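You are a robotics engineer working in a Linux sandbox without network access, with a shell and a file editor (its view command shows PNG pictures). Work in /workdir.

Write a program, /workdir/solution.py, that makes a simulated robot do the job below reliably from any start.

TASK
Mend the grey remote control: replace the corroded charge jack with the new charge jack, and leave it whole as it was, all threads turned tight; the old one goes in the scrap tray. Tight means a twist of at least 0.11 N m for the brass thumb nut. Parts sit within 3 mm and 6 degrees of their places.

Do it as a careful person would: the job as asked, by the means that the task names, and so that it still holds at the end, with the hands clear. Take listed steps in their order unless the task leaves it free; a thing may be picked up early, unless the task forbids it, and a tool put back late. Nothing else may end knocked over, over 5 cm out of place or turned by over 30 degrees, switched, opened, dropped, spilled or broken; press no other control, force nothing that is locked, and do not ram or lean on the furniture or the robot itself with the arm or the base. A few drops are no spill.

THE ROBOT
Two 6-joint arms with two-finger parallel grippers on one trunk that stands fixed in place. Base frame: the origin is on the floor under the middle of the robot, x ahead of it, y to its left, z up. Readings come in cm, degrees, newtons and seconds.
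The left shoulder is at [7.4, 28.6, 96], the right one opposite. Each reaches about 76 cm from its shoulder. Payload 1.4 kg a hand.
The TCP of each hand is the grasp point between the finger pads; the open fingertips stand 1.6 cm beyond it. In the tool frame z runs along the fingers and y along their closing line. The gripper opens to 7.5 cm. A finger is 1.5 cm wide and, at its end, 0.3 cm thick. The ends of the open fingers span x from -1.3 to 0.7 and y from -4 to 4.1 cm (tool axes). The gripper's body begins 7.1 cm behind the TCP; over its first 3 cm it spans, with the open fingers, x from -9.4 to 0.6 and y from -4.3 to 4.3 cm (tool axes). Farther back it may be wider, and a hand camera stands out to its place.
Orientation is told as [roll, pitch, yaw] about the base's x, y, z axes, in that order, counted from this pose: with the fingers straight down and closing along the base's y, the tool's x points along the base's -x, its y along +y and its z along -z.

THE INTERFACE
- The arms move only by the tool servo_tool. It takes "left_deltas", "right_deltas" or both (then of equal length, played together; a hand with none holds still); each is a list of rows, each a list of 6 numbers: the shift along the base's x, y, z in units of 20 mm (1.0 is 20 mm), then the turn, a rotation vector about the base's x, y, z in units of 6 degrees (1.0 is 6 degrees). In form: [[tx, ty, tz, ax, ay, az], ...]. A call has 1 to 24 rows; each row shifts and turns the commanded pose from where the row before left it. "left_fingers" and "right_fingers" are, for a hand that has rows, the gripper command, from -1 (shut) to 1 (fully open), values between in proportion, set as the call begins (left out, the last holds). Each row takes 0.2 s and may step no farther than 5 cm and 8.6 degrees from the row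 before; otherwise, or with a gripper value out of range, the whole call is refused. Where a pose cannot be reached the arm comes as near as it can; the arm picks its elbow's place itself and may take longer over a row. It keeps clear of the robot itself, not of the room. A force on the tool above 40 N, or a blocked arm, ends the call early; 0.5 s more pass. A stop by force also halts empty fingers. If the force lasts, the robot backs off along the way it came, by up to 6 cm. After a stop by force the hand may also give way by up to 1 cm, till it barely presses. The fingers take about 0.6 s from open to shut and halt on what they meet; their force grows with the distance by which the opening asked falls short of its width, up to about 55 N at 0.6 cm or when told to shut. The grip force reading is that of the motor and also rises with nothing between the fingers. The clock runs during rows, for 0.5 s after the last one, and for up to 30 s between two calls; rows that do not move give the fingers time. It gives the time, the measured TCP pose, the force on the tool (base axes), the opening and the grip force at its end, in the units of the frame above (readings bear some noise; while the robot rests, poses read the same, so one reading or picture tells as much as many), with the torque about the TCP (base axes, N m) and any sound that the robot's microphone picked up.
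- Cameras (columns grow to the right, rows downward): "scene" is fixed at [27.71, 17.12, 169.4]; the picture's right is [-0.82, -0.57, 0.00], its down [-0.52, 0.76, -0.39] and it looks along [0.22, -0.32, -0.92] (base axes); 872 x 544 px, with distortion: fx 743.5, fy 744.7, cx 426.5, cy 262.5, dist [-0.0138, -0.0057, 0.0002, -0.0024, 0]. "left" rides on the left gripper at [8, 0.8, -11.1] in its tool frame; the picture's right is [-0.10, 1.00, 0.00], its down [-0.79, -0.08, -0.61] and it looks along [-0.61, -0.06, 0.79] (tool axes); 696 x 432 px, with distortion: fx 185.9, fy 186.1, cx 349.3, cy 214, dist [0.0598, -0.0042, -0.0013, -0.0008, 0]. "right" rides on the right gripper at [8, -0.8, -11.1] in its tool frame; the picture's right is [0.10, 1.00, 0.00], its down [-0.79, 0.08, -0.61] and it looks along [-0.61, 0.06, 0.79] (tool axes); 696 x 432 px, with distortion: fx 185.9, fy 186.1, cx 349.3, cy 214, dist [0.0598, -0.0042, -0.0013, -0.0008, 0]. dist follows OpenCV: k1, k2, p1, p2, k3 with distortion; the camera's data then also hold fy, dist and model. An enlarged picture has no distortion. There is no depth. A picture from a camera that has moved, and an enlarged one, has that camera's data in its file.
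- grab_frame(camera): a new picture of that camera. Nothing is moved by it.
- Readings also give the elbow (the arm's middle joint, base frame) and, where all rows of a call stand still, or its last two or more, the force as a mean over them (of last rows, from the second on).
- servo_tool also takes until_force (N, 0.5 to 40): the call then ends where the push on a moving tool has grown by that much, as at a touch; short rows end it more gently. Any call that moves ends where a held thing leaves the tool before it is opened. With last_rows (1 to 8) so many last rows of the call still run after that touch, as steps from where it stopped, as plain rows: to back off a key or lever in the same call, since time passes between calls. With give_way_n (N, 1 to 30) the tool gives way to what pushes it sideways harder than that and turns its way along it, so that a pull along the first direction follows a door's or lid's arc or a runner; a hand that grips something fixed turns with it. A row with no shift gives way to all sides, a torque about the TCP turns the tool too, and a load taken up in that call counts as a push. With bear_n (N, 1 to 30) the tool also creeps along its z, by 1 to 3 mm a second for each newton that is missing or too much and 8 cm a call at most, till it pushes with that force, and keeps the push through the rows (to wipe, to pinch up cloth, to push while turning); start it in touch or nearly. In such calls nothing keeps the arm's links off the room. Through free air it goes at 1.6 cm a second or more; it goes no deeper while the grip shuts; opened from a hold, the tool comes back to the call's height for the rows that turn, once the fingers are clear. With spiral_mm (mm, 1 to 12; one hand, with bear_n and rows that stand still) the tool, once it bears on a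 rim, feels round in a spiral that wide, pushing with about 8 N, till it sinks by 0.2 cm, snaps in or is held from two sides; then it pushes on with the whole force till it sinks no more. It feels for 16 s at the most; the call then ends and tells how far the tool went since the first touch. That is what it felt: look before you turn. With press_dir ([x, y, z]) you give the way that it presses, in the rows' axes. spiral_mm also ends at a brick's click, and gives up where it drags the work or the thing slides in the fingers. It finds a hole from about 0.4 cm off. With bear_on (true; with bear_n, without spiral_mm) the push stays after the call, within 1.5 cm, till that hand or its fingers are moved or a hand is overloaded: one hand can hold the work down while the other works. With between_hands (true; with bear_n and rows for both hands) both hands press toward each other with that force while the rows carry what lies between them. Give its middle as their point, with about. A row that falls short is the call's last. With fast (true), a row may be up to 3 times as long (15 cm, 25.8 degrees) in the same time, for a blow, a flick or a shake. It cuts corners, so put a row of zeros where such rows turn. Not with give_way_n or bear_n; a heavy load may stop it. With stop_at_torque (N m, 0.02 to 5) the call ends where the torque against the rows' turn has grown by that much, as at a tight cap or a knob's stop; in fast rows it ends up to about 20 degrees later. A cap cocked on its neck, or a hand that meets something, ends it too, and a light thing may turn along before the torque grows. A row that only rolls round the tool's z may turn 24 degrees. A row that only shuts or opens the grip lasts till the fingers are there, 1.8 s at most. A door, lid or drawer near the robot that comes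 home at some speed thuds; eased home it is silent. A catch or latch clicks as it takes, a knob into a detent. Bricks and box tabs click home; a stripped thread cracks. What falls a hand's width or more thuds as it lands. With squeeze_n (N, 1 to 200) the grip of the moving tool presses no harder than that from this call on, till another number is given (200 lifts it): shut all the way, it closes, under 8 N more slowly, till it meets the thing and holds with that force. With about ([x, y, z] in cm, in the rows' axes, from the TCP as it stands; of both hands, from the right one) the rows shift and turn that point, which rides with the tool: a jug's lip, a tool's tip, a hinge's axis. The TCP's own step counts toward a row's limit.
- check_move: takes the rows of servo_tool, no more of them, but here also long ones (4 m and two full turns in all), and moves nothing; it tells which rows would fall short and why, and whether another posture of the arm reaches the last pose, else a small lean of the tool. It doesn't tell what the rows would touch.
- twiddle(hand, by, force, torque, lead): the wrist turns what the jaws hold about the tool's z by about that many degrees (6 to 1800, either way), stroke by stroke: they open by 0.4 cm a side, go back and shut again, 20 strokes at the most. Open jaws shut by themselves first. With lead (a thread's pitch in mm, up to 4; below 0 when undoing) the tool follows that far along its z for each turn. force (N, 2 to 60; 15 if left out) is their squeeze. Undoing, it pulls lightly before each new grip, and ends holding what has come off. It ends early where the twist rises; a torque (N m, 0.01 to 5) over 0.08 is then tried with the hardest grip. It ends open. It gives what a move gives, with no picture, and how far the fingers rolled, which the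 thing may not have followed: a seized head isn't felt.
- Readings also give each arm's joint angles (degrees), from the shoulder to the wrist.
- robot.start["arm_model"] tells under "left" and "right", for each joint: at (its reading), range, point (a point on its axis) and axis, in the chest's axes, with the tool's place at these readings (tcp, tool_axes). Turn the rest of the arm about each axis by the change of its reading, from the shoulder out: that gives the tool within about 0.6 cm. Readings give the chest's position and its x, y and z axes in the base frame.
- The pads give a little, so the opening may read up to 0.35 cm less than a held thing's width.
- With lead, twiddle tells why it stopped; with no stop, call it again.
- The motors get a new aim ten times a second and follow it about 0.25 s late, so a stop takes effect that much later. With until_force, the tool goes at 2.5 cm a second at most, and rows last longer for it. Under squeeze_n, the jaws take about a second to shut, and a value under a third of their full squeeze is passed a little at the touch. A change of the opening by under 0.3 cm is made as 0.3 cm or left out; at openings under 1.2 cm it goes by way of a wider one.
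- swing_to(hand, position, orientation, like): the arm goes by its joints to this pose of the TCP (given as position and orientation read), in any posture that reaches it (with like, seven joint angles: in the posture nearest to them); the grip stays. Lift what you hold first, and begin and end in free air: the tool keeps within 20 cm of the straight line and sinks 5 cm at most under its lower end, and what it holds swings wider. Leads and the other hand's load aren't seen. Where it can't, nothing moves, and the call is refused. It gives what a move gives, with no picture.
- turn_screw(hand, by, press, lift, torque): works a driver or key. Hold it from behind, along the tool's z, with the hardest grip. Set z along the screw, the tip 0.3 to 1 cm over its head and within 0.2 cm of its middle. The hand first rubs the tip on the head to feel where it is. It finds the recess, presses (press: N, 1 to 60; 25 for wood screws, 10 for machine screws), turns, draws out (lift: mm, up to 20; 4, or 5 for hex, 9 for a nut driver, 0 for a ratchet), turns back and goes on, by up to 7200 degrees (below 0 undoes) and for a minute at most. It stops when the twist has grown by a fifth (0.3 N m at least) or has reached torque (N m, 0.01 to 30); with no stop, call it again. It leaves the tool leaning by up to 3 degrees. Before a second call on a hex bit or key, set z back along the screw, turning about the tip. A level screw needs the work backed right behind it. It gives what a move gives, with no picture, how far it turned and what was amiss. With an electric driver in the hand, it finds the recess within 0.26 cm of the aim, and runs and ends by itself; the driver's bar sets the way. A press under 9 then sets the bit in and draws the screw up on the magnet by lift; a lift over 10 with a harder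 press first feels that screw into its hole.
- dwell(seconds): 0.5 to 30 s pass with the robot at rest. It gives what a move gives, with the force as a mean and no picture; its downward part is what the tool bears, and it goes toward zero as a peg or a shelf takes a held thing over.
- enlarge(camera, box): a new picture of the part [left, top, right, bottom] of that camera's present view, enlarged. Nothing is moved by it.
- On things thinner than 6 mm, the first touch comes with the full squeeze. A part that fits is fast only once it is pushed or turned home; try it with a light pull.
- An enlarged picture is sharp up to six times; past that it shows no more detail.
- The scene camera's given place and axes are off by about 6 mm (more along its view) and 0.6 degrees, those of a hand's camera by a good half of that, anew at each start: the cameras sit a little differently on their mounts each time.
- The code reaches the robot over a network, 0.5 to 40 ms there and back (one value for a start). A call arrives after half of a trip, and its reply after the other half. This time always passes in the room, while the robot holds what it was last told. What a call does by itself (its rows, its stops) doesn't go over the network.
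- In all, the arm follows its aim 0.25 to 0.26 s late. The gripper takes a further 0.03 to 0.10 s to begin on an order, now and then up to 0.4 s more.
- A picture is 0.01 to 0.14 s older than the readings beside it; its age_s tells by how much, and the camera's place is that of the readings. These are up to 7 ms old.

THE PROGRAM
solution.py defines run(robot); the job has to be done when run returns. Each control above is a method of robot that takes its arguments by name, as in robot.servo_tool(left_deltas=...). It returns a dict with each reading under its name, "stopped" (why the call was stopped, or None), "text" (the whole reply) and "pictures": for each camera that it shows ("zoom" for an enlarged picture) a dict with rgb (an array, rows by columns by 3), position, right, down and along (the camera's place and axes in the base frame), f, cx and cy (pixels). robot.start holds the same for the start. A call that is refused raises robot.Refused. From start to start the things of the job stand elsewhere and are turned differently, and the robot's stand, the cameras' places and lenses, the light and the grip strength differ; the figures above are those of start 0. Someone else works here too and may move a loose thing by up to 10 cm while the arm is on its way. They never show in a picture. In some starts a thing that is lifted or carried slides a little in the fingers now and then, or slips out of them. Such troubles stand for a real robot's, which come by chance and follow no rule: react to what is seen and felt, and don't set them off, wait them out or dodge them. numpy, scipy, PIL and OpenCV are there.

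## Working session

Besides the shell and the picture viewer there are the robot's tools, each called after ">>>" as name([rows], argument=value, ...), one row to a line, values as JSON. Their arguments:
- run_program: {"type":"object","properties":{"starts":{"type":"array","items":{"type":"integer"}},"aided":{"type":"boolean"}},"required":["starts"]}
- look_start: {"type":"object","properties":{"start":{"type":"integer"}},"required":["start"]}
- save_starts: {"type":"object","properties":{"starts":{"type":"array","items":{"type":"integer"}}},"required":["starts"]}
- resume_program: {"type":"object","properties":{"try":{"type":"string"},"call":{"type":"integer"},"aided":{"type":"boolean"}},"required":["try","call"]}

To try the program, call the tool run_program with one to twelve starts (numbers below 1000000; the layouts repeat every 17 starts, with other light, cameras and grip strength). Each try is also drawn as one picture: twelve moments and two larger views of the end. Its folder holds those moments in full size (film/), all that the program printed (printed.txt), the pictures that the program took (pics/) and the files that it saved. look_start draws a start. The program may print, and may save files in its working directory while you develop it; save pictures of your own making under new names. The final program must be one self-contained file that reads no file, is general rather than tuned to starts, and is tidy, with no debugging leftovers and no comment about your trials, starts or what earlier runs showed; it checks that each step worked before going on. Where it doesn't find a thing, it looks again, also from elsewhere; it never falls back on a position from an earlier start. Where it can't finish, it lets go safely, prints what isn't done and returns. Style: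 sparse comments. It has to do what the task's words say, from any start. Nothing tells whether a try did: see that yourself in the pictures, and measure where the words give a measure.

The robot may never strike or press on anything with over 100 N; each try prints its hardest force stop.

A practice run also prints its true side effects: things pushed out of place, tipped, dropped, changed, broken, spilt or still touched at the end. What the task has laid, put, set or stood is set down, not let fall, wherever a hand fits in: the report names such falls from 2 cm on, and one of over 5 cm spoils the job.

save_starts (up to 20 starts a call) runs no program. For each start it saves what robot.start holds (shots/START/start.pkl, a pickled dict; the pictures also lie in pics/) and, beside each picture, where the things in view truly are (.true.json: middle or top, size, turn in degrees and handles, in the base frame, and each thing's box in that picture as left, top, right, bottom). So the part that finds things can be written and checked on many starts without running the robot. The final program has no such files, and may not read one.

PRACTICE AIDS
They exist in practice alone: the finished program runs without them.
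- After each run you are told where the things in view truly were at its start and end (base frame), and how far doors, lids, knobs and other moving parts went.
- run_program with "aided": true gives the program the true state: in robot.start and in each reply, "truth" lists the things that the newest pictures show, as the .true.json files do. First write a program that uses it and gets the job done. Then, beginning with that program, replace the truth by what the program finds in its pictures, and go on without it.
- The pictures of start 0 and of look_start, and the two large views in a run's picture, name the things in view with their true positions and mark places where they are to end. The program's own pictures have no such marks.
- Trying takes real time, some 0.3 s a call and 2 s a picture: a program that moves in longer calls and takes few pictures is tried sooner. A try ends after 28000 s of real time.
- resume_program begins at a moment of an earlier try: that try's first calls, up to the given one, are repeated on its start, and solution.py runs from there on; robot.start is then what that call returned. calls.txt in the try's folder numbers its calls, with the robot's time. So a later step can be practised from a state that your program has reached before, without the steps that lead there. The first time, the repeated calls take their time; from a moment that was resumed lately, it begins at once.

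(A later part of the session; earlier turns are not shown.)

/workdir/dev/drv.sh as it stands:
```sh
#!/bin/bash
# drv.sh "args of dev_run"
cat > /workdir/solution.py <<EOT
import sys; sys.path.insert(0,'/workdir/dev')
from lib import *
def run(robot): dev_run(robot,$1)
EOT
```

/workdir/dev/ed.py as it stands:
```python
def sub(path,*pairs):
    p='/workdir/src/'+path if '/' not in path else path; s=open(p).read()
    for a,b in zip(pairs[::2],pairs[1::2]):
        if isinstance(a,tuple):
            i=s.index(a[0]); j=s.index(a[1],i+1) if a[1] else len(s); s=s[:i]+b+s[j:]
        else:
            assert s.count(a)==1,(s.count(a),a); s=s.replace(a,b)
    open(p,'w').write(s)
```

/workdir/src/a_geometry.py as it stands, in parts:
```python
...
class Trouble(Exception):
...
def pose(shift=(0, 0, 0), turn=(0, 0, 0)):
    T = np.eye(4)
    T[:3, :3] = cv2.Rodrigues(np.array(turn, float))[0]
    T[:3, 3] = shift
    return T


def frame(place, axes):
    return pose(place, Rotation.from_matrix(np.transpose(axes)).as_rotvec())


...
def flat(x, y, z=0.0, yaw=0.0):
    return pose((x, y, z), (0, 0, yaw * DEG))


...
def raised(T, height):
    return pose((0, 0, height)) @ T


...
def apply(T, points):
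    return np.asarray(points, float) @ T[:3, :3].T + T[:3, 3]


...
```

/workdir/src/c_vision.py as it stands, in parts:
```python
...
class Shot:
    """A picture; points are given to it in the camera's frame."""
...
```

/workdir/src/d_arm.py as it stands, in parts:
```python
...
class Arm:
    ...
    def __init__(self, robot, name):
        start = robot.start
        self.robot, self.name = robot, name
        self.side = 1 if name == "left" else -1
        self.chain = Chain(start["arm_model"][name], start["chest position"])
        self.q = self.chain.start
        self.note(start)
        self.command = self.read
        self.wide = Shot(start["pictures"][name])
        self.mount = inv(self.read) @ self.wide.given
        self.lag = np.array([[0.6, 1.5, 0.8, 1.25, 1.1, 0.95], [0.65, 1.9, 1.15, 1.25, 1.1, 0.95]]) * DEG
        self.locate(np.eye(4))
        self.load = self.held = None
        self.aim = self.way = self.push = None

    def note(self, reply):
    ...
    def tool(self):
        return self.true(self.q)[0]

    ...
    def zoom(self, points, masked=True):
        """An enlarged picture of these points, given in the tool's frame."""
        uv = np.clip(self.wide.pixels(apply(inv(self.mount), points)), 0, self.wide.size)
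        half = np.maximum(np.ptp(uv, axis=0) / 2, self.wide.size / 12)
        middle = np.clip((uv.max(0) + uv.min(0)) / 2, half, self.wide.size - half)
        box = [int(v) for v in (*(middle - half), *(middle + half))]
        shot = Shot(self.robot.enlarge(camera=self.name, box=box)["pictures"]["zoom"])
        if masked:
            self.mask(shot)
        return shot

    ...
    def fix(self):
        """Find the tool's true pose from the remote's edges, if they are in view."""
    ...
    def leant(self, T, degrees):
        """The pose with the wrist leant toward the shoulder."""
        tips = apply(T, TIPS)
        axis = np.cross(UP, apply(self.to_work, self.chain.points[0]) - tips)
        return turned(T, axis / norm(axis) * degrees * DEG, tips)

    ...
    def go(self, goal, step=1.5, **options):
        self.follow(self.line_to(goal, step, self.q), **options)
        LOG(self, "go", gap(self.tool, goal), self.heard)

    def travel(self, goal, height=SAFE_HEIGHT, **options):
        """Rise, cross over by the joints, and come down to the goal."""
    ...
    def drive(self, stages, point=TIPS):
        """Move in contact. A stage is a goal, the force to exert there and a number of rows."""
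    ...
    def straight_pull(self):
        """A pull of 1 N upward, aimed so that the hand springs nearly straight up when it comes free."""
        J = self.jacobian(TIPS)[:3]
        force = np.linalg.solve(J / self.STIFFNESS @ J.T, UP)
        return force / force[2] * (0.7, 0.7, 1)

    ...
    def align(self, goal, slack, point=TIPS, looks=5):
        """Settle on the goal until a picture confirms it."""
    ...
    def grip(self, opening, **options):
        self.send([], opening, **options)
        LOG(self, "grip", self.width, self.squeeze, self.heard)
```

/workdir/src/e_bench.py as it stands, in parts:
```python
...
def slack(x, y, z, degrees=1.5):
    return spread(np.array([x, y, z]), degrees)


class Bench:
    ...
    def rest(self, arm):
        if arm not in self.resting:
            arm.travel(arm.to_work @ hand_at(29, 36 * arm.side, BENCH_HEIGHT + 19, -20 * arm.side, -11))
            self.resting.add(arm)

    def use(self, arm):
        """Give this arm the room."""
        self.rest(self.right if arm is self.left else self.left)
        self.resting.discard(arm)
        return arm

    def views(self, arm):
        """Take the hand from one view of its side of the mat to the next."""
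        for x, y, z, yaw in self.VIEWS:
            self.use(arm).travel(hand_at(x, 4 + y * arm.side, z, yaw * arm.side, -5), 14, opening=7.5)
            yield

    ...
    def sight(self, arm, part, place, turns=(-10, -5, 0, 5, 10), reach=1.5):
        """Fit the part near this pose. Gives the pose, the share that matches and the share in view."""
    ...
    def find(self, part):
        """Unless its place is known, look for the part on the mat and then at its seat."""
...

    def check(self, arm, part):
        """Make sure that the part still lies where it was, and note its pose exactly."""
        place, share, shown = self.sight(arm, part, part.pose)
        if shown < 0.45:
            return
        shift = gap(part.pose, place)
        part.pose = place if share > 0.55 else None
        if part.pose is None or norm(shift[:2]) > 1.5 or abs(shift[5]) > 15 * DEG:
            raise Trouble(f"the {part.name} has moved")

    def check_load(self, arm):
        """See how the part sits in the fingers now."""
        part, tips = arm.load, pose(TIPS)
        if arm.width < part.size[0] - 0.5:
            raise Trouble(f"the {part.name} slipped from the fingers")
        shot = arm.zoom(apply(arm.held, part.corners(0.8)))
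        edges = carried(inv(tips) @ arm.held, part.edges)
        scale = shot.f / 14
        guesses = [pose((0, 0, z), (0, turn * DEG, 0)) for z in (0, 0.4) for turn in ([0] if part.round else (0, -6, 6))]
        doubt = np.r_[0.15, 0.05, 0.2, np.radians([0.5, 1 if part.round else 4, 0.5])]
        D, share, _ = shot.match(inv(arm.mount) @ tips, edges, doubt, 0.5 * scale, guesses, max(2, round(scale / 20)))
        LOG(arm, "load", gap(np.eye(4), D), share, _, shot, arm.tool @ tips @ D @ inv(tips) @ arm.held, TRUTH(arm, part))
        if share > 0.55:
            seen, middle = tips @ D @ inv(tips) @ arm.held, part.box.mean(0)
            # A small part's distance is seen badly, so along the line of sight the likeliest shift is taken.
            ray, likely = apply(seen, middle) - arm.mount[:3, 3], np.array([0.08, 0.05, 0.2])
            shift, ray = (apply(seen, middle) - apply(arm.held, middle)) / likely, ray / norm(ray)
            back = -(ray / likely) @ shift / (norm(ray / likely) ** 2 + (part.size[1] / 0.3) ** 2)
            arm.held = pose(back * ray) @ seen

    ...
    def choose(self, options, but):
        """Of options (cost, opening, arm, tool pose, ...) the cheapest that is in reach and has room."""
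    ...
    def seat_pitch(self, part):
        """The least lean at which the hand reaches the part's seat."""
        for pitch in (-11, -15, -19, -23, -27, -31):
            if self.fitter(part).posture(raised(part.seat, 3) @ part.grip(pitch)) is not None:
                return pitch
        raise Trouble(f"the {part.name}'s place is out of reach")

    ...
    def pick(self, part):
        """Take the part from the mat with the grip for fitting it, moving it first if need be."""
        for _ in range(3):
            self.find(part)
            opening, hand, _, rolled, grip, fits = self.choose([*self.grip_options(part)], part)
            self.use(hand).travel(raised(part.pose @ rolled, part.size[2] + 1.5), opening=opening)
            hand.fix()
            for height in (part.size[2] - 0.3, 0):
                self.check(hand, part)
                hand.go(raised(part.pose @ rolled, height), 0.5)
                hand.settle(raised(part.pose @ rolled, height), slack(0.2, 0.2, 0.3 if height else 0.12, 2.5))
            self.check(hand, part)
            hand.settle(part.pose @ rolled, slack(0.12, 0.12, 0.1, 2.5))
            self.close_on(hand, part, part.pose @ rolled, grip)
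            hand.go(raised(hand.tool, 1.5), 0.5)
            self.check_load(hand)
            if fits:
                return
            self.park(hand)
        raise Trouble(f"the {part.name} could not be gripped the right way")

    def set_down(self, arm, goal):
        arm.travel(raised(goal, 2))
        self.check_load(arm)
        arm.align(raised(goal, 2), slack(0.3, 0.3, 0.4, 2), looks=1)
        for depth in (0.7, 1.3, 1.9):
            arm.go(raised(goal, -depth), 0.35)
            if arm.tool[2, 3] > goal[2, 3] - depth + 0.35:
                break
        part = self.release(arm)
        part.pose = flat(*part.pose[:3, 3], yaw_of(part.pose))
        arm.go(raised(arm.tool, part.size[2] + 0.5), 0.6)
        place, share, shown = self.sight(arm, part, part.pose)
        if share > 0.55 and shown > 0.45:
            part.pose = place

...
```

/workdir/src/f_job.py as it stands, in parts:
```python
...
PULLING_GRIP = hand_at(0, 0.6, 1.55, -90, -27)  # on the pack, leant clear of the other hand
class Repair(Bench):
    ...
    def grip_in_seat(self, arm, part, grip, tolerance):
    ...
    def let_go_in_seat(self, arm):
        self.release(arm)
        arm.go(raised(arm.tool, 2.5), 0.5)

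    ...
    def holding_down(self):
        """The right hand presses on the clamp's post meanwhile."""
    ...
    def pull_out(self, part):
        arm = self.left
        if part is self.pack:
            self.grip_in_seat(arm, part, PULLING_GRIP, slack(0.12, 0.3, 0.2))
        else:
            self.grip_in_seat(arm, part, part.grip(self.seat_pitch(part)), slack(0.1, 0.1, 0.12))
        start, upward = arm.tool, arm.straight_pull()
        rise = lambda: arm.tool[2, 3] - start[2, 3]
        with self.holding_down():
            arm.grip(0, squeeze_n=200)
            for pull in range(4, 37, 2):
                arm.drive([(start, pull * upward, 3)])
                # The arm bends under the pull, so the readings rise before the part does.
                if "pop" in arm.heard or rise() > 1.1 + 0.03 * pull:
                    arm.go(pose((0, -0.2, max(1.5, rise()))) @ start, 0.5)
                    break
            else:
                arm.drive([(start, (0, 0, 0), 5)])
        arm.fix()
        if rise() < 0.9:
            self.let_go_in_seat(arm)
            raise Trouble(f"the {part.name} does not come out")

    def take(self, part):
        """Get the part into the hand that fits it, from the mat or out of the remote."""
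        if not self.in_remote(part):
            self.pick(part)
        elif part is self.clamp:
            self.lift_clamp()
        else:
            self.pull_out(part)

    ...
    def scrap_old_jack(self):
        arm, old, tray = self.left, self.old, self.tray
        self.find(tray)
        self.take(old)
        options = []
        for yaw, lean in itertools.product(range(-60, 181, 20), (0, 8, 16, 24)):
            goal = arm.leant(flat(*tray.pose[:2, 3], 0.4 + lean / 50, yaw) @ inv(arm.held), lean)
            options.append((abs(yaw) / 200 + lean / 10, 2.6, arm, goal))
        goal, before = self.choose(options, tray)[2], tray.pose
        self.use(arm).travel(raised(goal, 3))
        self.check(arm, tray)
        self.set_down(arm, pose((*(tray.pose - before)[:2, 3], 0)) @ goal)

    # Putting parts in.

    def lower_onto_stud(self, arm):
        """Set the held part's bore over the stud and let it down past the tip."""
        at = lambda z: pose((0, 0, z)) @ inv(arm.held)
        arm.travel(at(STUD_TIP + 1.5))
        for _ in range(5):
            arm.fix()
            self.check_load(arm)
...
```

```bash
cd /workdir && cat > /tmp/e7.py <<'EOF'
import sys; sys.path.insert(0,'/workdir/dev')
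from ed import sub
sub('d_arm.py',
'''        self.mount = inv(self.read) @ self.wide.given
''','''        self.mount = self.given_mount = inv(self.read) @ self.wide.given
''',
'''        shot = Shot(self.robot.enlarge(camera=self.name, box=box)["pictures"]["zoom"])
''','''        for _ in range(3):
            shot = Shot(self.robot.enlarge(camera=self.name, box=box)["pictures"]["zoom"])
            if norm(gap(self.read @ self.given_mount, shot.given)[:3]) < 0.07:
                break
            LOG(self, "moving", gap(self.read @ self.given_mount, shot.given))
            self.note(self.robot.dwell(seconds=0.5))
''',
'''        """An enlarged picture of these points, given in the tool's frame."""''',
'''        """An enlarged picture of these points, given in the tool's frame, with the hand at rest."""''')
sub('e_bench.py',
'''14, opening=7.5)''','''14,
                                 opening=None if arm.load else 7.5)''',
('    def check(self','    def check_load'),
'''    def still_there(self, arm, part):
        """Whether the part lies about where it was; its pose is noted anew."""
        place, share, shown = self.sight(arm, part, part.pose)
        if shown < 0.45:
            return True
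        shift = gap(part.pose, place)
        part.pose = place if share > 0.55 else None
        return share > 0.55 and norm(shift[:2]) < 2 and abs(shift[5]) < 15 * DEG

    def check(self, arm, part):
        if not self.still_there(arm, part):
            raise Trouble(f"the {part.name} has moved")

''',
'''        self.check_load(arm)
        arm.align(raised(goal, 2)''','''        meant = goal @ arm.held
        self.check_load(arm)
        goal = pose((meant - goal @ arm.held)[:3, 3]) @ goal
        arm.align(raised(goal, 2)''')
sub('f_job.py',
('        arm = self.left\n        if part is self.pack:','    def take(self'),
'''        arm, place = self.left, part.pose
        if part is self.pack:
            self.grip_in_seat(arm, part, PULLING_GRIP, slack(0.15, 0.3, 0.25))
        else:
            self.grip_in_seat(arm, part, part.grip(self.seat_pitch(part)), slack(0.12, 0.12, 0.15))
        start, upward = arm.tool, arm.straight_pull()
        rise = lambda: arm.tool[2, 3] - start[2, 3]
        with self.holding_down():
            arm.grip(0, squeeze_n=200)
            for pull in range(4, 37, 2):
                arm.drive([(start, pull * upward, 3)])
                # The arm bends under the pull, so the readings rise before the part does.
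                if "pop" in arm.heard or rise() > 1.1 + 0.03 * pull:
                    arm.go(pose((0, -0.2, max(1.8, rise()))) @ start, 0.5)
                    break
            else:
                arm.drive([(start, (0, 0, 0), 5)])
        arm.fix()
        if rise() < 0.7:
            self.let_go_in_seat(arm)
            part.pose = place
            raise Trouble(f"the {part.name} does not come out")

''',
('        self.find(tray)\n','    # Putting parts in.'),
'''        self.find(tray)
        self.take(old)
        for _ in range(4):
            self.find(tray)
            options = []
            for yaw, lean in itertools.product(range(-60, 181, 20), (0, 8, 16, 24)):
                goal = arm.leant(flat(*tray.pose[:2, 3], 0.4 + lean / 50, yaw) @ inv(arm.held), lean)
                options.append((abs(yaw) / 200 + lean / 10, 2.6, arm, goal))
            goal, before = self.choose(options, tray)[2], tray.pose
            self.use(arm).travel(raised(goal, 3))
            if self.still_there(arm, tray):
                break
        else:
            raise Trouble("the scrap tray keeps moving")
        self.set_down(arm, pose((*(tray.pose - before)[:2, 3], 0)) @ goal)
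        if (abs(apply(inv(tray.pose), old.pose[:3, 3])) > tray.box[1] - 0.5).any():
            raise Trouble("the corroded jack does not lie in the tray")

''')
EOF
python /tmp/e7.py && dev/drv.sh "attempts=4" && python -c "
import sys; sys.path.insert(0,'dev'); import os; os.chdir('/tmp'); sys.path.insert(0,'/workdir/dev'); import lib"
```

```text
(no output)
```

>>> run_program(starts=[3,4,6,7,8,9,10,11,12,15], aided=true)

```text
start 3: the program ran to its end; ended at 151 s after 87 calls; force stops 0; side effects: none; picture: runs/041_start3/film.png
truly, at the start (base frame, cm): yellow battery pack middle [46.9, 2.9, 81.5], turned -90.0 degrees; red pack clamp middle [46.9, -3.3, 82.4], turned -90.0 degrees; new charge jack middle [46.5, 12.6, 75.9], turned 34.0 degrees; brass thumb nut middle [46.9, -5.4, 83.2], turned -90.0 degrees; scrap tray top [52.0, 20.2, 75.6], turned -13.0 degrees; grey remote control middle [52.9, -1.2, 79.4], turned -90.0 degrees; scrap tray middle [52.0, 20.2, 76.1], turned -13.0 degrees; repair board middle [52.5, -3.2, 76.2], turned -90.0 degrees
truly, at the end (base frame, cm): yellow battery pack middle [46.9, 2.9, 81.5], turned -90.0 degrees; red pack clamp middle [46.9, -3.3, 82.4], turned -90.0 degrees; new charge jack middle [46.5, 12.6, 75.9], turned 34.0 degrees; brass thumb nut middle [46.9, -5.4, 83.2], turned -90.0 degrees; scrap tray top [52.0, 20.2, 75.6], turned -13.0 degrees; grey remote control middle [52.9, -1.2, 79.4], turned -90.0 degrees; repair board middle [52.5, -3.2, 76.2], turned -90.0 degrees; scrap tray middle [52.0, 20.2, 76.1], turned -13.0 degrees; repair leaflet middle [82.0, 1.0, 87.3], turned -88.0 degrees; brown carton right bottom flap middle [60.3, 54.5, 74.4], turned to -0.0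 degrees (shut 90.0, open 0.0); orange t-shirt middle [70.7, -47.6, 77.7], its own corners (two of the hem, then the upper outer ends) [[72.7, -53.1, 74.3], [69.0, -47.7, 74.1], [72.5, -38.4, 74.1], [75.7, -45.5, 74.1]], the middle of its top edge [72.4, -43.7, 79.3], 17% lying open; brown carton back bottom flap middle [59.9, 57.5, 75.1], turned to 0.0 degrees (shut 90.0, open 0.0)
truly, parts that move: brown carton right bottom flap turns from 90 (shut) to 0 (open) degrees: -0 at the start, -0 to -0 on the way, -0 at the end; brown carton back bottom flap turns from 90 (shut) to 0 (open) degrees: 0 at the start, 0 to 0 on the way, 0 at the end
0@0 [21 a place is out of the right arm's reach] [43 a place is out of the right arm's reach] [65 a place is out of the right arm's reach] [87 a place is out of the right arm's reach] GAVE UP real 135s

start 4: the program ran to its end; ended at 455 s after 327 calls; force stops 0; side effects: none; picture: runs/041_start4/film.png
truly, at the start (base frame, cm): yellow battery pack middle [46.9, -7.0, 81.5], turned -90.0 degrees; red pack clamp middle [46.9, -13.3, 82.4], turned -90.0 degrees; new charge jack middle [43.5, 2.3, 75.9], turned 14.0 degrees; brass thumb nut middle [46.9, -15.4, 83.2], turned -90.0 degrees; scrap tray top [51.8, 10.2, 75.6], turned 36.0 degrees; grey remote control middle [52.9, -11.2, 79.4], turned -90.0 degrees; repair board middle [52.5, -13.2, 76.2], turned -90.0 degrees; scrap tray middle [51.8, 10.2, 76.1], turned 36.0 degrees
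truly, at the end (base frame, cm): yellow battery pack middle [46.9, -7.1, 81.5], turned -90.0 degrees; red pack clamp middle [46.9, -13.3, 82.4], turned -90.0 degrees; new charge jack middle [43.5, 2.3, 75.9], turned 14.0 degrees; brass thumb nut middle [35.6, -25.1, 74.8], turned 1.0 degrees; scrap tray top [51.8, 10.2, 75.6], turned 36.0 degrees; grey remote control middle [52.9, -11.2, 79.4], turned -90.0 degrees; repair board middle [52.5, -13.2, 76.2], turned -90.0 degrees; scrap tray middle [51.8, 10.2, 76.1], turned 36.0 degrees; brown carton back bottom flap middle [59.8, 47.5, 75.1], turned to 0.0 degrees (shut 90.0, open 0.0); brown carton right bottom flap middle [60.2, 44.5, 74.4], turned to -0.0 degrees (shut 90.0, open 0.0); repair leaflet middle [83.5, -15.8, 87.3], turned -88.0 degrees; brown carton right wall middle [68.0, 44.5, 74.4], turned to 2.0 degrees (shut 90.0, open 0.0); brown carton front bottom flap middle [59.8, 61.5, 74.2], turned to 0.0 degrees (shut 90.0, open 0.0); brown carton back wall middle [68.0, 47.5, 75.1], turned to 178.0 degrees (shut 90.0, open 0.0); brown carton left bottom flap middle [60.2, 64.5, 74.8], turned to 0.0 degrees (shut 90.0, open 0.0)
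truly, parts that move: brown carton right bottom flap turns from 90 (shut) to 0 (open) degrees: -0 at the start, -0 to -0 on the way, -0 at the end; brown carton back bottom flap turns from 90 (shut) to 0 (open) degrees: 0 at the start, 0 to 0 on the way, 0 at the end; brown carton right wall turns from 90 (shut) to 0 (open) degrees: 2 at the start, 2 to 2 on the way, 2 at the end; brown carton front bottom flap turns from 90 (shut) to 0 (open) degrees: 0 at the start, 0 to 0 on the way, 0 at the end; brown carton back wall turns from 90 (shut) to 0 (open) degrees: 178 at the start, 178 to 178 on the way, 178 at the end; brown carton left bottom flap turns from 90 (shut) to 0 (open) degrees: 0 at the start, 0 to 0 on the way, 0 at the end
0@0 1@36 [144 the right arm stopped: stopped in row 10 (right hand): the held thing left the tool; the commanded pose is now the measured one] [205 the thumb nut was not found] [264 the thumb nut was not found] [327 the thumb nut was not found] GAVE UP real 530s

start 6: the program ran to its end; ended at 836 s after 529 calls; force stops 0; side effects: none; picture: runs/041_start6/film.png
truly, at the start (base frame, cm): yellow battery pack middle [31.9, -2.0, 81.5], turned -90.0 degrees; red pack clamp middle [31.9, -8.3, 82.4], turned -90.0 degrees; new charge jack middle [38.9, 6.0, 75.9], turned -32.0 degrees; brass thumb nut middle [31.9, -10.4, 83.2], turned -90.0 degrees; scrap tray top [38.4, 15.1, 75.6], turned -80.0 degrees; grey remote control middle [37.9, -6.2, 79.4], turned -90.0 degrees; repair board middle [37.5, -8.2, 76.2], turned -90.0 degrees; scrap tray middle [38.4, 15.1, 76.1], turned -80.0 degrees; repair leaflet middle [70.0, -9.1, 87.3], turned -92.0 degrees
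truly, at the end (base frame, cm): yellow battery pack middle [31.9, -2.1, 81.5], turned -90.0 degrees; red pack clamp middle [31.7, -8.4, 82.4], turned -91.0 degrees; new charge jack middle [31.9, 1.9, 79.2], turned -90.0 degrees; brass thumb nut middle [31.8, -10.4, 83.2], turned -21.0 degrees; corroded charge jack middle [38.4, 14.5, 76.3], turned -90.0 degrees; scrap tray top [38.4, 15.1, 75.6], turned -81.0 degrees; brown carton right bottom flap middle [45.2, 49.5, 74.4], turned to -0.0 degrees (shut 90.0, open 0.0); brown carton back bottom flap middle [44.8, 52.5, 75.1], turned to 0.0 degrees (shut 90.0, open 0.0); scrap tray middle [38.4, 15.1, 76.1], turned -81.0 degrees; grey remote control middle [37.9, -6.3, 79.4], turned -91.0 degrees; orange t-shirt middle [55.8, -52.6, 77.7], its own corners (two of the hem, then the upper outer ends) [[57.8, -58.1, 74.3], [54.1, -52.7, 74.1], [57.5, -43.3, 74.1], [60.7, -50.5, 74.1]], the middle of its top edge [57.5, -48.7, 79.3], 17% lying open; repair board middle [37.4, -8.2, 76.2], turned -90.0 degrees; brown carton right wall middle [53.0, 49.5, 74.4], turned to 2.0 degrees (shut 90.0, open 0.0); brown carton back wall middle [53.0, 52.5, 75.1], turned to 178.0 degrees (shut 90.0, open 0.0); red tape gun middle [57.3, 30.9, 76.9], turned 2.0 degrees; brown carton front bottom flap middle [44.8, 66.5, 74.2], turned to 0.0 degrees (shut 90.0, open 0.0)
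truly, parts that move: brown carton right bottom flap turns from 90 (shut) to 0 (open) degrees: -0 at the start, -0 to -0 on the way, -0 at the end; brown carton back bottom flap turns from 90 (shut) to 0 (open) degrees: 0 at the start, 0 to 0 on the way, 0 at the end; brown carton right wall turns from 90 (shut) to 0 (open) degrees: 2 at the start, 2 to 2 on the way, 2 at the end; brown carton back wall turns from 90 (shut) to 0 (open) degrees: 178 at the start, 178 to 178 on the way, 178 at the end; brown carton front bottom flap turns from 90 (shut) to 0 (open) degrees: 0 at the start, 0 to 0 on the way, 0 at the end; brown carton right top flap turns from 90 (shut) to 0 (open) degrees: -0 at the start, -0 to -0 on the way, -0 at the end
0@0 1@21 2@129 3@158 4@203 5@240 6@303 7@342 8@382 9@527 real 1154s

start 7: the program ran to its end; ended at 1304 s after 908 calls; force stops 0; side effects: none; picture: runs/041_start7/film.png
truly, at the start (base frame, cm): yellow battery pack middle [41.9, -12.1, 81.5], turned -90.0 degrees; red pack clamp middle [41.9, -18.3, 82.4], turned -90.0 degrees; new charge jack middle [44.1, -1.1, 75.9], turned 178.0 degrees; brass thumb nut middle [41.9, -20.4, 83.2], turned -90.0 degrees; corroded charge jack middle [41.9, -8.1, 79.2], turned -90.0 degrees; scrap tray top [52.0, 3.3, 75.6], turned -90.0 degrees; grey remote control middle [47.9, -16.2, 79.4], turned -90.0 degrees; repair board middle [47.5, -18.2, 76.2], turned -90.0 degrees; scrap tray middle [52.0, 3.3, 76.1], turned -90.0 degrees
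truly, at the end (base frame, cm): yellow battery pack middle [41.5, -12.3, 81.5], turned -90.0 degrees; red pack clamp middle [41.4, -18.6, 82.4], turned -91.0 degrees; new charge jack middle [41.6, -8.3, 79.2], turned -90.0 degrees; brass thumb nut middle [41.4, -20.6, 83.2], turned 2.0 degrees; corroded charge jack middle [51.8, 2.7, 76.3], turned -70.0 degrees; scrap tray top [51.8, 3.2, 75.6], turned -90.0 degrees; grey remote control middle [47.5, -16.5, 79.4], turned -91.0 degrees; brown carton back bottom flap middle [54.9, 42.5, 75.1], turned to 0.0 degrees (shut 90.0, open 0.0); brown carton right bottom flap middle [55.3, 39.5, 74.4], turned to -0.0 degrees (shut 90.0, open 0.0); repair board middle [47.1, -18.3, 76.2], turned -90.0 degrees; brown carton front bottom flap middle [54.9, 56.5, 74.2], turned to 0.0 degrees (shut 90.0, open 0.0); brown carton left bottom flap middle [55.3, 59.5, 74.8], turned to 0.0 degrees (shut 90.0, open 0.0); brown carton back wall middle [63.0, 42.5, 75.1], turned to 178.0 degrees (shut 90.0, open 0.0); brown carton right wall middle [63.0, 39.5, 74.4], turned to 2.0 degrees (shut 90.0, open 0.0); brown carton left wall middle [63.0, 59.5, 74.8], turned to 2.0 degrees (shut 90.0, open 0.0); brown carton right top flap middle [70.7, 39.5, 74.4], turned to -0.0 degrees (shut 90.0, open 0.0)
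truly, parts that move: brown carton right bottom flap turns from 90 (shut) to 0 (open) degrees: -0 at the start, -0 to -0 on the way, -0 at the end; brown carton back bottom flap turns from 90 (shut) to 0 (open) degrees: 0 at the start, 0 to 0 on the way, 0 at the end; brown carton front bottom flap turns from 90 (shut) to 0 (open) degrees: 0 at the start, 0 to 0 on the way, 0 at the end; brown carton left bottom flap turns from 90 (shut) to 0 (open) degrees: 0 at the start, 0 to 0 on the way, 0 at the end; brown carton back wall turns from 90 (shut) to 0 (open) degrees: 178 at the start, 178 to 178 on the way, 178 at the end; brown carton right wall turns from 90 (shut) to 0 (open) degrees: 2 at the start, 2 to 2 on the way, 2 at the end; brown carton left wall turns from 90 (shut) to 0 (open) degrees: 2 at the start, 2 to 2 on the way, 2 at the end; brown carton right top flap turns from 90 (shut) to 0 (open) degrees: -0 at the start, -0 to -0 on the way, -0 at the end
0@0 1@24 2@135 3@157 4@201 5@248 [349 the new jack does not snap home] [410 the new jack does not snap home] [468 the new jack does not snap home] 6@545 7@590 8@623 9@906 real 1882s

start 8: the program ran to its end; ended at 1307 s after 904 calls; force stops 0; side effects: none; picture: runs/041_start8/film.png
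truly, at the start (base frame, cm): yellow battery pack middle [46.9, -7.1, 81.5], turned -90.0 degrees; red pack clamp middle [46.9, -13.3, 82.4], turned -90.0 degrees; new charge jack middle [50.5, 2.2, 75.9], turned 49.0 degrees; brass thumb nut middle [46.9, -15.4, 83.2], turned -90.0 degrees; scrap tray top [57.0, 8.3, 75.6], turned -90.0 degrees; grey remote control middle [52.9, -11.2, 79.4], turned -90.0 degrees; repair board middle [52.5, -13.2, 76.2], turned -90.0 degrees; scrap tray middle [57.0, 8.3, 76.1], turned -90.0 degrees
truly, at the end (base frame, cm): yellow battery pack middle [46.9, -7.1, 81.5], turned -91.0 degrees; red pack clamp middle [46.8, -13.3, 82.4], turned -90.0 degrees; new charge jack middle [46.9, -3.1, 79.2], turned -90.0 degrees; brass thumb nut middle [46.8, -15.4, 83.2], turned -64.0 degrees; corroded charge jack middle [57.3, 7.6, 76.3], turned -91.0 degrees; scrap tray top [57.0, 8.3, 75.6], turned -90.0 degrees; grey remote control middle [52.8, -11.3, 79.4], turned -91.0 degrees; brown carton right bottom flap middle [60.3, 44.5, 74.4], turned to -0.0 degrees (shut 90.0, open 0.0); brown carton back bottom flap middle [59.9, 47.5, 75.1], turned to 0.0 degrees (shut 90.0, open 0.0); repair board middle [52.4, -13.2, 76.2], turned -90.0 degrees; scrap tray middle [57.0, 8.3, 76.1], turned -90.0 degrees
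truly, parts that move: brown carton right bottom flap turns from 90 (shut) to 0 (open) degrees: -0 at the start, -0 to -0 on the way, -0 at the end; brown carton back bottom flap turns from 90 (shut) to 0 (open) degrees: 0 at the start, 0 to 0 on the way, 0 at the end; brown carton front bottom flap turns from 90 (shut) to 0 (open) degrees: 0 at the start, 0 to 0 on the way, 0 at the end; brown carton right wall turns from 90 (shut) to 0 (open) degrees: 2 at the start, 2 to 2 on the way, 2 at the end; brown carton back wall turns from 90 (shut) to 0 (open) degrees: 178 at the start, 178 to 178 on the way, 178 at the end; brown carton right top flap turns from 90 (shut) to 0 (open) degrees: -0 at the start, -0 to -0 on the way, -0 at the end
0@0 1@22 2@135 3@163 4@215 5@282 [370 the new jack does not snap home] [433 the new jack does not snap home] [491 the new jack does not snap home] 6@549 7@605 [644 the pack clamp does not go onto its pin] [700 the pack clamp does not go onto its pin] 8@758 9@902 real 1766s

start 9: the program ran to its end; ended at 135 s after 89 calls; force stops 0; side effects: none; picture: runs/041_start9/film.png
truly, at the start (base frame, cm): yellow battery pack middle [41.9, 8.0, 81.5], turned -90.0 degrees; red pack clamp middle [41.9, 1.7, 82.4], turned -90.0 degrees; new charge jack middle [36.9, 10.7, 75.9], turned -84.0 degrees; brass thumb nut middle [41.9, -0.4, 83.2], turned -90.0 degrees; scrap tray top [44.9, 26.5, 75.6], turned 45.0 degrees; grey remote control middle [47.9, 3.8, 79.4], turned -90.0 degrees; scrap tray middle [44.9, 26.5, 76.1], turned 45.0 degrees; repair board middle [47.5, 1.8, 76.2], turned -90.0 degrees
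truly, at the end (base frame, cm): yellow battery pack middle [41.9, 8.0, 81.5], turned -90.0 degrees; red pack clamp middle [41.9, 1.7, 82.4], turned -90.0 degrees; new charge jack middle [36.9, 10.7, 75.9], turned -84.0 degrees; brass thumb nut middle [41.9, -0.4, 83.2], turned -90.0 degrees; scrap tray top [44.9, 26.5, 75.6], turned 45.0 degrees; grey remote control middle [47.9, 3.8, 79.4], turned -90.0 degrees; repair board middle [47.5, 1.8, 76.2], turned -90.0 degrees; scrap tray middle [44.9, 26.5, 76.1], turned 45.0 degrees; repair leaflet middle [76.9, -0.5, 87.3], turned -87.0 degrees; brown carton right bottom flap middle [55.2, 59.5, 74.4], turned to -0.0 degrees (shut 90.0, open 0.0); brown carton back bottom flap middle [54.8, 62.5, 75.1], turned to 0.0 degrees (shut 90.0, open 0.0); orange t-shirt middle [65.8, -42.6, 77.7], its own corners (two of the hem, then the upper outer ends) [[67.8, -48.1, 74.3], [64.1, -42.7, 74.1], [67.5, -33.3, 74.1], [70.7, -40.5, 74.1]], the middle of its top edge [67.5, -38.7, 79.3], 17% lying open; red tape gun middle [67.3, 40.9, 76.9], turned 2.0 degrees
truly, parts that move: brown carton right bottom flap turns from 90 (shut) to 0 (open) degrees: -0 at the start, -0 to -0 on the way, -0 at the end; brown carton back bottom flap turns from 90 (shut) to 0 (open) degrees: 0 at the start, 0 to 0 on the way, 0 at the end; brown carton right wall turns from 90 (shut) to 0 (open) degrees: 2 at the start, 2 to 2 on the way, 2 at the end; brown carton back wall turns from 90 (shut) to 0 (open) degrees: 178 at the start, 178 to 178 on the way, 178 at the end
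0@0 [20 a place is out of the right arm's reach] [39 a place is out of the right arm's reach] [68 a place is out of the right arm's reach] [89 a place is out of the right arm's reach] GAVE UP real 134s

start 10: the program ran to its end; ended at 1052 s after 735 calls; force stops 1, the hardest at 40 N; side effects: none; picture: runs/041_start10/film.png
truly, at the start (base frame, cm): yellow battery pack middle [41.9, -12.1, 81.5], turned -90.0 degrees; red pack clamp middle [41.9, -18.3, 82.4], turned -90.0 degrees; new charge jack middle [52.3, -4.1, 75.9], turned -1.0 degrees; brass thumb nut middle [41.9, -20.4, 83.2], turned -90.0 degrees; scrap tray top [52.0, 3.3, 75.6], turned -90.0 degrees; grey remote control middle [47.9, -16.2, 79.4], turned -90.0 degrees; repair board middle [47.5, -18.2, 76.2], turned -90.0 degrees; scrap tray middle [52.0, 3.3, 76.1], turned -90.0 degrees
truly, at the end (base frame, cm): yellow battery pack middle [41.9, -11.9, 81.5], turned -90.0 degrees; red pack clamp middle [41.9, -18.2, 82.4], turned -90.0 degrees; new charge jack middle [41.9, -8.0, 79.2], turned -91.0 degrees; brass thumb nut middle [41.8, -20.3, 83.2], turned 4.0 degrees; corroded charge jack middle [52.0, 2.5, 76.3], turned -70.0 degrees; scrap tray top [52.0, 3.4, 75.6], turned -90.0 degrees; brown carton back bottom flap middle [54.9, 42.5, 75.1], turned to 0.0 degrees (shut 90.0, open 0.0); brown carton right bottom flap middle [55.3, 39.5, 74.4], turned to -0.0 degrees (shut 90.0, open 0.0); grey remote control middle [47.9, -16.1, 79.4], turned -91.0 degrees; repair board middle [47.4, -18.1, 76.2], turned -90.0 degrees; brown carton right wall middle [63.0, 39.5, 74.4], turned to 2.0 degrees (shut 90.0, open 0.0); brown carton back wall middle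 [63.0, 42.5, 75.1], turned to 178.0 degrees (shut 90.0, open 0.0); brown carton front bottom flap middle [54.9, 56.5, 74.2], turned to 0.0 degrees (shut 90.0, open 0.0); brown carton left bottom flap middle [55.3, 59.5, 74.8], turned to 0.0 degrees (shut 90.0, open 0.0); scrap tray middle [52.0, 3.4, 76.1], turned -90.0 degrees; red tape gun middle [67.4, 20.9, 76.9], turned 2.0 degrees
truly, parts that move: brown carton right bottom flap turns from 90 (shut) to 0 (open) degrees: -0 at the start, -0 to -0 on the way, -0 at the end; brown carton back bottom flap turns from 90 (shut) to 0 (open) degrees: 0 at the start, 0 to 0 on the way, 0 at the end; brown carton right wall turns from 90 (shut) to 0 (open) degrees: 2 at the start, 2 to 2 on the way, 2 at the end; brown carton front bottom flap turns from 90 (shut) to 0 (open) degrees: 0 at the start, 0 to 0 on the way, 0 at the end; brown carton back wall turns from 90 (shut) to 0 (open) degrees: 178 at the start, 178 to 178 on the way, 178 at the end; brown carton left bottom flap turns from 90 (shut) to 0 (open) degrees: 0 at the start, 0 to 0 on the way, 0 at the end; brown carton right top flap turns from 90 (shut) to 0 (open) degrees: -0 at the start, -0 to -0 on the way, -0 at the end; brown carton back top flap turns from 90 (shut) to 0 (open) degrees: 0 at the start, 0 to 0 on the way, 0 at the end
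0@0 1@58 2@172 3@202 [234 the right arm stopped: stopped in row 9 (right hand): the force on the tool passed its limit at 40 N (the readings are from after the stop); the commanded pose is now the measured one] 4@303 [350 a place is out of the left arm's reach] 5@393 6@476 7@542 8@581 9@733 real 1386s

start 11: the program ran to its end; ended at 924 s after 616 calls; force stops 0; side effects: none; picture: runs/041_start11/film.png
truly, at the start (base frame, cm): yellow battery pack middle [41.9, -7.0, 81.5], turned -90.0 degrees; red pack clamp middle [41.9, -13.3, 82.4], turned -90.0 degrees; new charge jack middle [50.3, 1.2, 75.9], turned 93.0 degrees; brass thumb nut middle [41.9, -15.4, 83.2], turned -90.0 degrees; corroded charge jack middle [41.9, -3.1, 79.2], turned -90.0 degrees; scrap tray top [52.0, 8.3, 75.6], turned -90.0 degrees; grey remote control middle [47.9, -11.2, 79.4], turned -90.0 degrees; repair board middle [47.5, -13.2, 76.2], turned -90.0 degrees; scrap tray middle [52.0, 8.3, 76.1], turned -90.0 degrees
truly, at the end (base frame, cm): yellow battery pack middle [41.9, -7.0, 81.5], turned -90.0 degrees; red pack clamp middle [41.8, -13.3, 82.4], turned -91.0 degrees; new charge jack middle [41.9, -3.1, 79.2], turned -90.0 degrees; brass thumb nut middle [41.8, -15.4, 83.2], turned 69.0 degrees; corroded charge jack middle [51.7, 7.8, 76.3], turned -86.0 degrees; scrap tray top [52.0, 8.3, 75.6], turned -90.0 degrees; brown carton right bottom flap middle [55.2, 44.5, 74.4], turned to -0.0 degrees (shut 90.0, open 0.0); brown carton back bottom flap middle [54.8, 47.5, 75.1], turned to 0.0 degrees (shut 90.0, open 0.0); grey remote control middle [47.9, -11.2, 79.4], turned -91.0 degrees; repair board middle [47.5, -13.1, 76.2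], turned -90.0 degrees; brown carton right wall middle [63.0, 44.5, 74.4], turned to 2.0 degrees (shut 90.0, open 0.0); brown carton back wall middle [63.0, 47.5, 75.1], turned to 178.0 degrees (shut 90.0, open 0.0); scrap tray middle [52.0, 8.3, 76.1], turned -90.0 degrees; brown carton front bottom flap middle [54.8, 61.5, 74.2], turned to 0.0 degrees (shut 90.0, open 0.0); brown carton left bottom flap middle [55.2, 64.5, 74.8], turned to 0.0 degrees (shut 90.0, open 0.0); red tape gun middle [67.3, 25.9, 76.9], turned 2.0 degrees
truly, parts that move: brown carton right bottom flap turns from 90 (shut) to 0 (open) degrees: -0 at the start, -0 to -0 on the way, -0 at the end; brown carton back bottom flap turns from 90 (shut) to 0 (open) degrees: 0 at the start, 0 to 0 on the way, 0 at the end; brown carton right wall turns from 90 (shut) to 0 (open) degrees: 2 at the start, 2 to 2 on the way, 2 at the end; brown carton back wall turns from 90 (shut) to 0 (open) degrees: 178 at the start, 178 to 178 on the way, 178 at the end; brown carton front bottom flap turns from 90 (shut) to 0 (open) degrees: 0 at the start, 0 to 0 on the way, 0 at the end; brown carton left bottom flap turns from 90 (shut) to 0 (open) degrees: 0 at the start, 0 to 0 on the way, 0 at the end; brown carton right top flap turns from 90 (shut) to 0 (open) degrees: -0 at the start, -0 to -0 on the way, -0 at the end
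0@0 1@21 2@153 3@179 4@224 5@261 6@336 7@388 [395 the pack clamp has moved] 8@463 9@614 real 1215s

start 12: the program ran to its end; ended at 905 s after 589 calls; force stops 0; side effects: none; picture: runs/041_start12/film.png
truly, at the start (base frame, cm): yellow battery pack middle [41.9, -2.0, 81.5], turned -90.0 degrees; red pack clamp middle [41.9, -8.3, 82.4], turned -90.0 degrees; new charge jack middle [48.7, 6.3, 75.9], turned 10.0 degrees; brass thumb nut middle [41.9, -10.4, 83.2], turned -90.0 degrees; scrap tray top [37.0, 13.0, 75.6], turned -29.0 degrees; scrap tray middle [37.0, 13.0, 76.1], turned -29.0 degrees; grey remote control middle [47.9, -6.2, 79.4], turned -90.0 degrees; repair board middle [47.5, -8.2, 76.2], turned -90.0 degrees
truly, at the end (base frame, cm): yellow battery pack middle [41.7, -2.2, 81.5], turned -90.0 degrees; red pack clamp middle [41.7, -8.5, 82.4], turned -91.0 degrees; new charge jack middle [41.7, 1.8, 79.2], turned -90.0 degrees; brass thumb nut middle [41.7, -10.5, 83.2], turned -59.0 degrees; corroded charge jack middle [36.2, 12.8, 76.3], turned -91.0 degrees; scrap tray top [36.9, 13.1, 75.6], turned -29.0 degrees; scrap tray middle [36.9, 13.1, 76.1], turned -29.0 degrees; brown carton right bottom flap middle [55.2, 49.5, 74.4], turned to -0.0 degrees (shut 90.0, open 0.0); brown carton back bottom flap middle [54.8, 52.5, 75.1], turned to 0.0 degrees (shut 90.0, open 0.0); brown carton right wall middle [63.0, 49.5, 74.4], turned to 2.0 degrees (shut 90.0, open 0.0); grey remote control middle [47.7, -6.3, 79.4], turned -90.0 degrees; brown carton back wall middle [63.0, 52.5, 75.1], turned to 178.0 degrees (shut 90.0, open 0.0); repair board middle [47.4, -8.2, 76.2], turned -90.0 degrees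; red tape gun middle [67.3, 30.9, 76.9], turned 2.0 degrees; brown carton front bottom flap middle [54.8, 66.5, 74.2], turned to 0.0 degrees (shut 90.0, open 0.0); brown carton left bottom flap middle [55.2, 69.5, 74.8], turned to 0.0 degrees (shut 90.0, open 0.0)
truly, parts that move: brown carton right bottom flap turns from 90 (shut) to 0 (open) degrees: -0 at the start, -0 to -0 on the way, -0 at the end; brown carton back bottom flap turns from 90 (shut) to 0 (open) degrees: 0 at the start, 0 to 0 on the way, 0 at the end; brown carton right wall turns from 90 (shut) to 0 (open) degrees: 2 at the start, 2 to 2 on the way, 2 at the end; brown carton back wall turns from 90 (shut) to 0 (open) degrees: 178 at the start, 178 to 178 on the way, 178 at the end; brown carton front bottom flap turns from 90 (shut) to 0 (open) degrees: 0 at the start, 0 to 0 on the way, 0 at the end; brown carton left bottom flap turns from 90 (shut) to 0 (open) degrees: 0 at the start, 0 to 0 on the way, 0 at the end; brown carton right top flap turns from 90 (shut) to 0 (open) degrees: -0 at the start, -0 to -0 on the way, -0 at the end; brown carton back top flap turns from 90 (shut) to 0 (open) degrees: 0 at the start, 0 to 0 on the way, 0 at the end
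0@0 1@38 2@141 3@167 4@211 5@258 [270 the fingers missed the new jack] 6@338 7@376 [382 the pack clamp has moved] 8@429 9@587 real 1218s

start 15: the program ran to its end; ended at 87 s after 72 calls; force stops 0; side effects: none; picture: runs/041_start15/film.png
truly, at the start (base frame, cm): yellow battery pack middle [36.9, -7.1, 81.5], turned -90.0 degrees; red pack clamp middle [36.9, -13.3, 82.4], turned -90.0 degrees; new charge jack middle [31.1, -12.3, 75.9], turned 162.0 degrees; brass thumb nut middle [36.9, -15.4, 83.2], turned -90.0 degrees; scrap tray top [47.0, 8.3, 75.6], turned -90.0 degrees; grey remote control middle [42.9, -11.2, 79.4], turned -90.0 degrees; repair board middle [42.5, -13.2, 76.2], turned -90.0 degrees; scrap tray middle [47.0, 8.3, 76.1], turned -90.0 degrees
truly, at the end (base frame, cm): yellow battery pack middle [36.9, -7.1, 81.5], turned -90.0 degrees; red pack clamp middle [36.9, -13.3, 82.4], turned -90.0 degrees; new charge jack middle [31.1, -12.3, 75.9], turned 162.0 degrees; brass thumb nut middle [36.9, -15.4, 83.2], turned -90.0 degrees; scrap tray top [47.0, 8.3, 75.6], turned -90.0 degrees; grey remote control middle [42.9, -11.2, 79.4], turned -90.0 degrees; repair board middle [42.5, -13.2, 76.2], turned -90.0 degrees; scrap tray middle [47.0, 8.3, 76.1], turned -90.0 degrees; brown carton right bottom flap middle [50.3, 44.5, 74.4], turned to -0.0 degrees (shut 90.0, open 0.0); brown carton back bottom flap middle [49.9, 47.5, 75.1], turned to 0.0 degrees (shut 90.0, open 0.0); repair leaflet middle [74.3, -15.1, 87.3], turned -98.0 degrees; brown carton right wall middle [58.0, 44.5, 74.4], turned to 2.0 degrees (shut 90.0, open 0.0); brown carton back wall middle [58.0, 47.5, 75.1], turned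 to 178.0 degrees (shut 90.0, open 0.0); red tape gun middle [62.4, 25.9, 76.9], turned 2.0 degrees
truly, parts that move: brown carton right bottom flap turns from 90 (shut) to 0 (open) degrees: -0 at the start, -0 to -0 on the way, -0 at the end; brown carton back bottom flap turns from 90 (shut) to 0 (open) degrees: 0 at the start, 0 to 0 on the way, 0 at the end; brown carton right wall turns from 90 (shut) to 0 (open) degrees: 2 at the start, 2 to 2 on the way, 2 at the end; brown carton back wall turns from 90 (shut) to 0 (open) degrees: 178 at the start, 178 to 178 on the way, 178 at the end; brown carton front bottom flap turns from 90 (shut) to 0 (open) degrees: 0 at the start, 0 to 0 on the way, 0 at the end; brown carton left bottom flap turns from 90 (shut) to 0 (open) degrees: 0 at the start, 0 to 0 on the way, 0 at the end
0@0 1@32 [48 the fingers missed the thumb nut] [56 the fingers missed the thumb nut] [63 the fingers missed the thumb nut] [72 the fingers missed the thumb nut] GAVE UP real 91s
```

```bash
cd /workdir && for s in 3 9; do echo == $s; awk '$1<=22' runs/041_start$s/log.txt | grep -vE "anchor" | cut -c1-110; done; for s in 4 10 12 15; do echo == $s; awk '/===== 1/{exit} 1' runs/041_start$s/log.txt | grep -E "fingers" | cut -c1-110; done; grep -c moving runs/041_*/log.txt | tr '\n' ' '
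```

```text
== 3
2 r travel [0.10 0.03 -0.23 0.32 0.54 0.20] 
4 l travel [0.24 -0.12 0.01 1.99 5.20 0.36] 
5 l spot 27.99 [47.15 -5.65 75.20 0.00 0.00 0.00]
6 l fix [0.65 -0.32 -0.63 -0.95 -1.68 -0.25] 0.88 405
8 l sight new jack [-0.41 17.90 0.01 0.02 0.11 123.45] 0.75 1.00 T(-0.40 17.97 0.00 y124 t0)
9 l sight scrap tray [5.60 25.70 -0.95 -0.56 -0.04 -103.48] 1.00 1.00 T(5.10 25.57 -0.00 y77 t0)
11 l travel [-0.17 0.03 -0.31 0.31 0.56 0.04] 
12 l fingers [0.50 -0.22 -0.27 -0.08 0.03 0.08] 0.95 114
14 l travel [-0.05 -0.02 -0.37 -0.11 0.95 -0.11] 
17 r travel [0.15 0.05 -0.09 -2.06 5.71 0.11] 
18 r spot 20.66 [62.93 29.69 75.20 0.00 0.00 -92.00]
19 r fix [-2.58 9.54 7.67 -5.00 -0.42 0.21] 0.22 102
20 r fix [-2.71 10.38 7.39 -4.86 0.15 0.18] 0.22 103
== 9
2 r travel [-0.12 0.03 -0.34 0.32 1.03 0.12] 
4 l travel [0.03 -0.10 0.06 -0.00 -0.30 0.40] 
5 l spot 26.84 [40.85 -0.05 75.20 0.00 0.00 0.00]
6 l fix [-1.19 -0.29 0.26 0.54 2.57 0.99] 0.87 395
8 l sight new jack [-4.98 11.13 0.12 -0.10 -0.31 5.47] 0.72 1.00 T(-5.00 11.07 0.00 y6 t0)
9 l sight scrap tray [3.33 27.19 0.23 0.06 0.09 134.67] 0.74 1.00 T(3.00 26.87 -0.00 y135 t0)
11 l travel [-0.08 0.05 0.05 0.12 0.16 -0.30] 
12 l fingers [-0.19 -0.14 0.20 -0.03 0.06 0.03] 0.90 114
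14 l travel [0.01 0.05 -0.34 0.04 0.55 -0.16] 
16 r travel [0.06 0.10 -0.10 0.10 -0.20 -0.09] 
17 r spot 20.15 [53.82 30.10 75.20 0.00 0.00 -88.00]
18 r fix [-1.10 8.15 3.49 -3.58 1.36 3.75] 0.13 60
19 r fix [-1.45 8.10 3.99 -3.94 0.93 3.22] 0.13 62
== 4
11 l fingers [-0.13 0.23 -0.27 -0.23 -0.01 0.15] 0.93 112
36 r fingers [-0.15 0.05 0.24 -0.12 0.17 0.12] 0.91 115
== 10
32 l fingers [0.24 0.05 0.48 -0.02 0.21 -0.07] 0.96 121
58 r fingers [0.37 0.11 -0.43 -0.11 0.15 0.07] 0.90 107
== 12
12 l fingers [-0.19 -0.04 -0.07 0.06 -0.09 -0.03] 0.88 110
38 r fingers [-0.25 0.17 0.39 0.01 0.03 -0.02] 0.98 123
== 15
12 l fingers [0.35 -0.01 -0.11 -0.21 0.02 0.13] 0.92 113
32 r fingers [0.24 0.03 -0.27 0.15 0.11 -0.13] 0.92 112
runs/041_start10/log.txt:35 runs/041_start11/log.txt:17 runs/041_start12/log.txt:5 runs/041_start15/log.txt:0 runs/041_start3/log.txt:0 runs/041_start4/log.txt:1 runs/041_start6/log.txt:7 runs/041_start7/log.txt:14 runs/041_start8/log.txt:4 runs/041_start9/log.txt:7 
```

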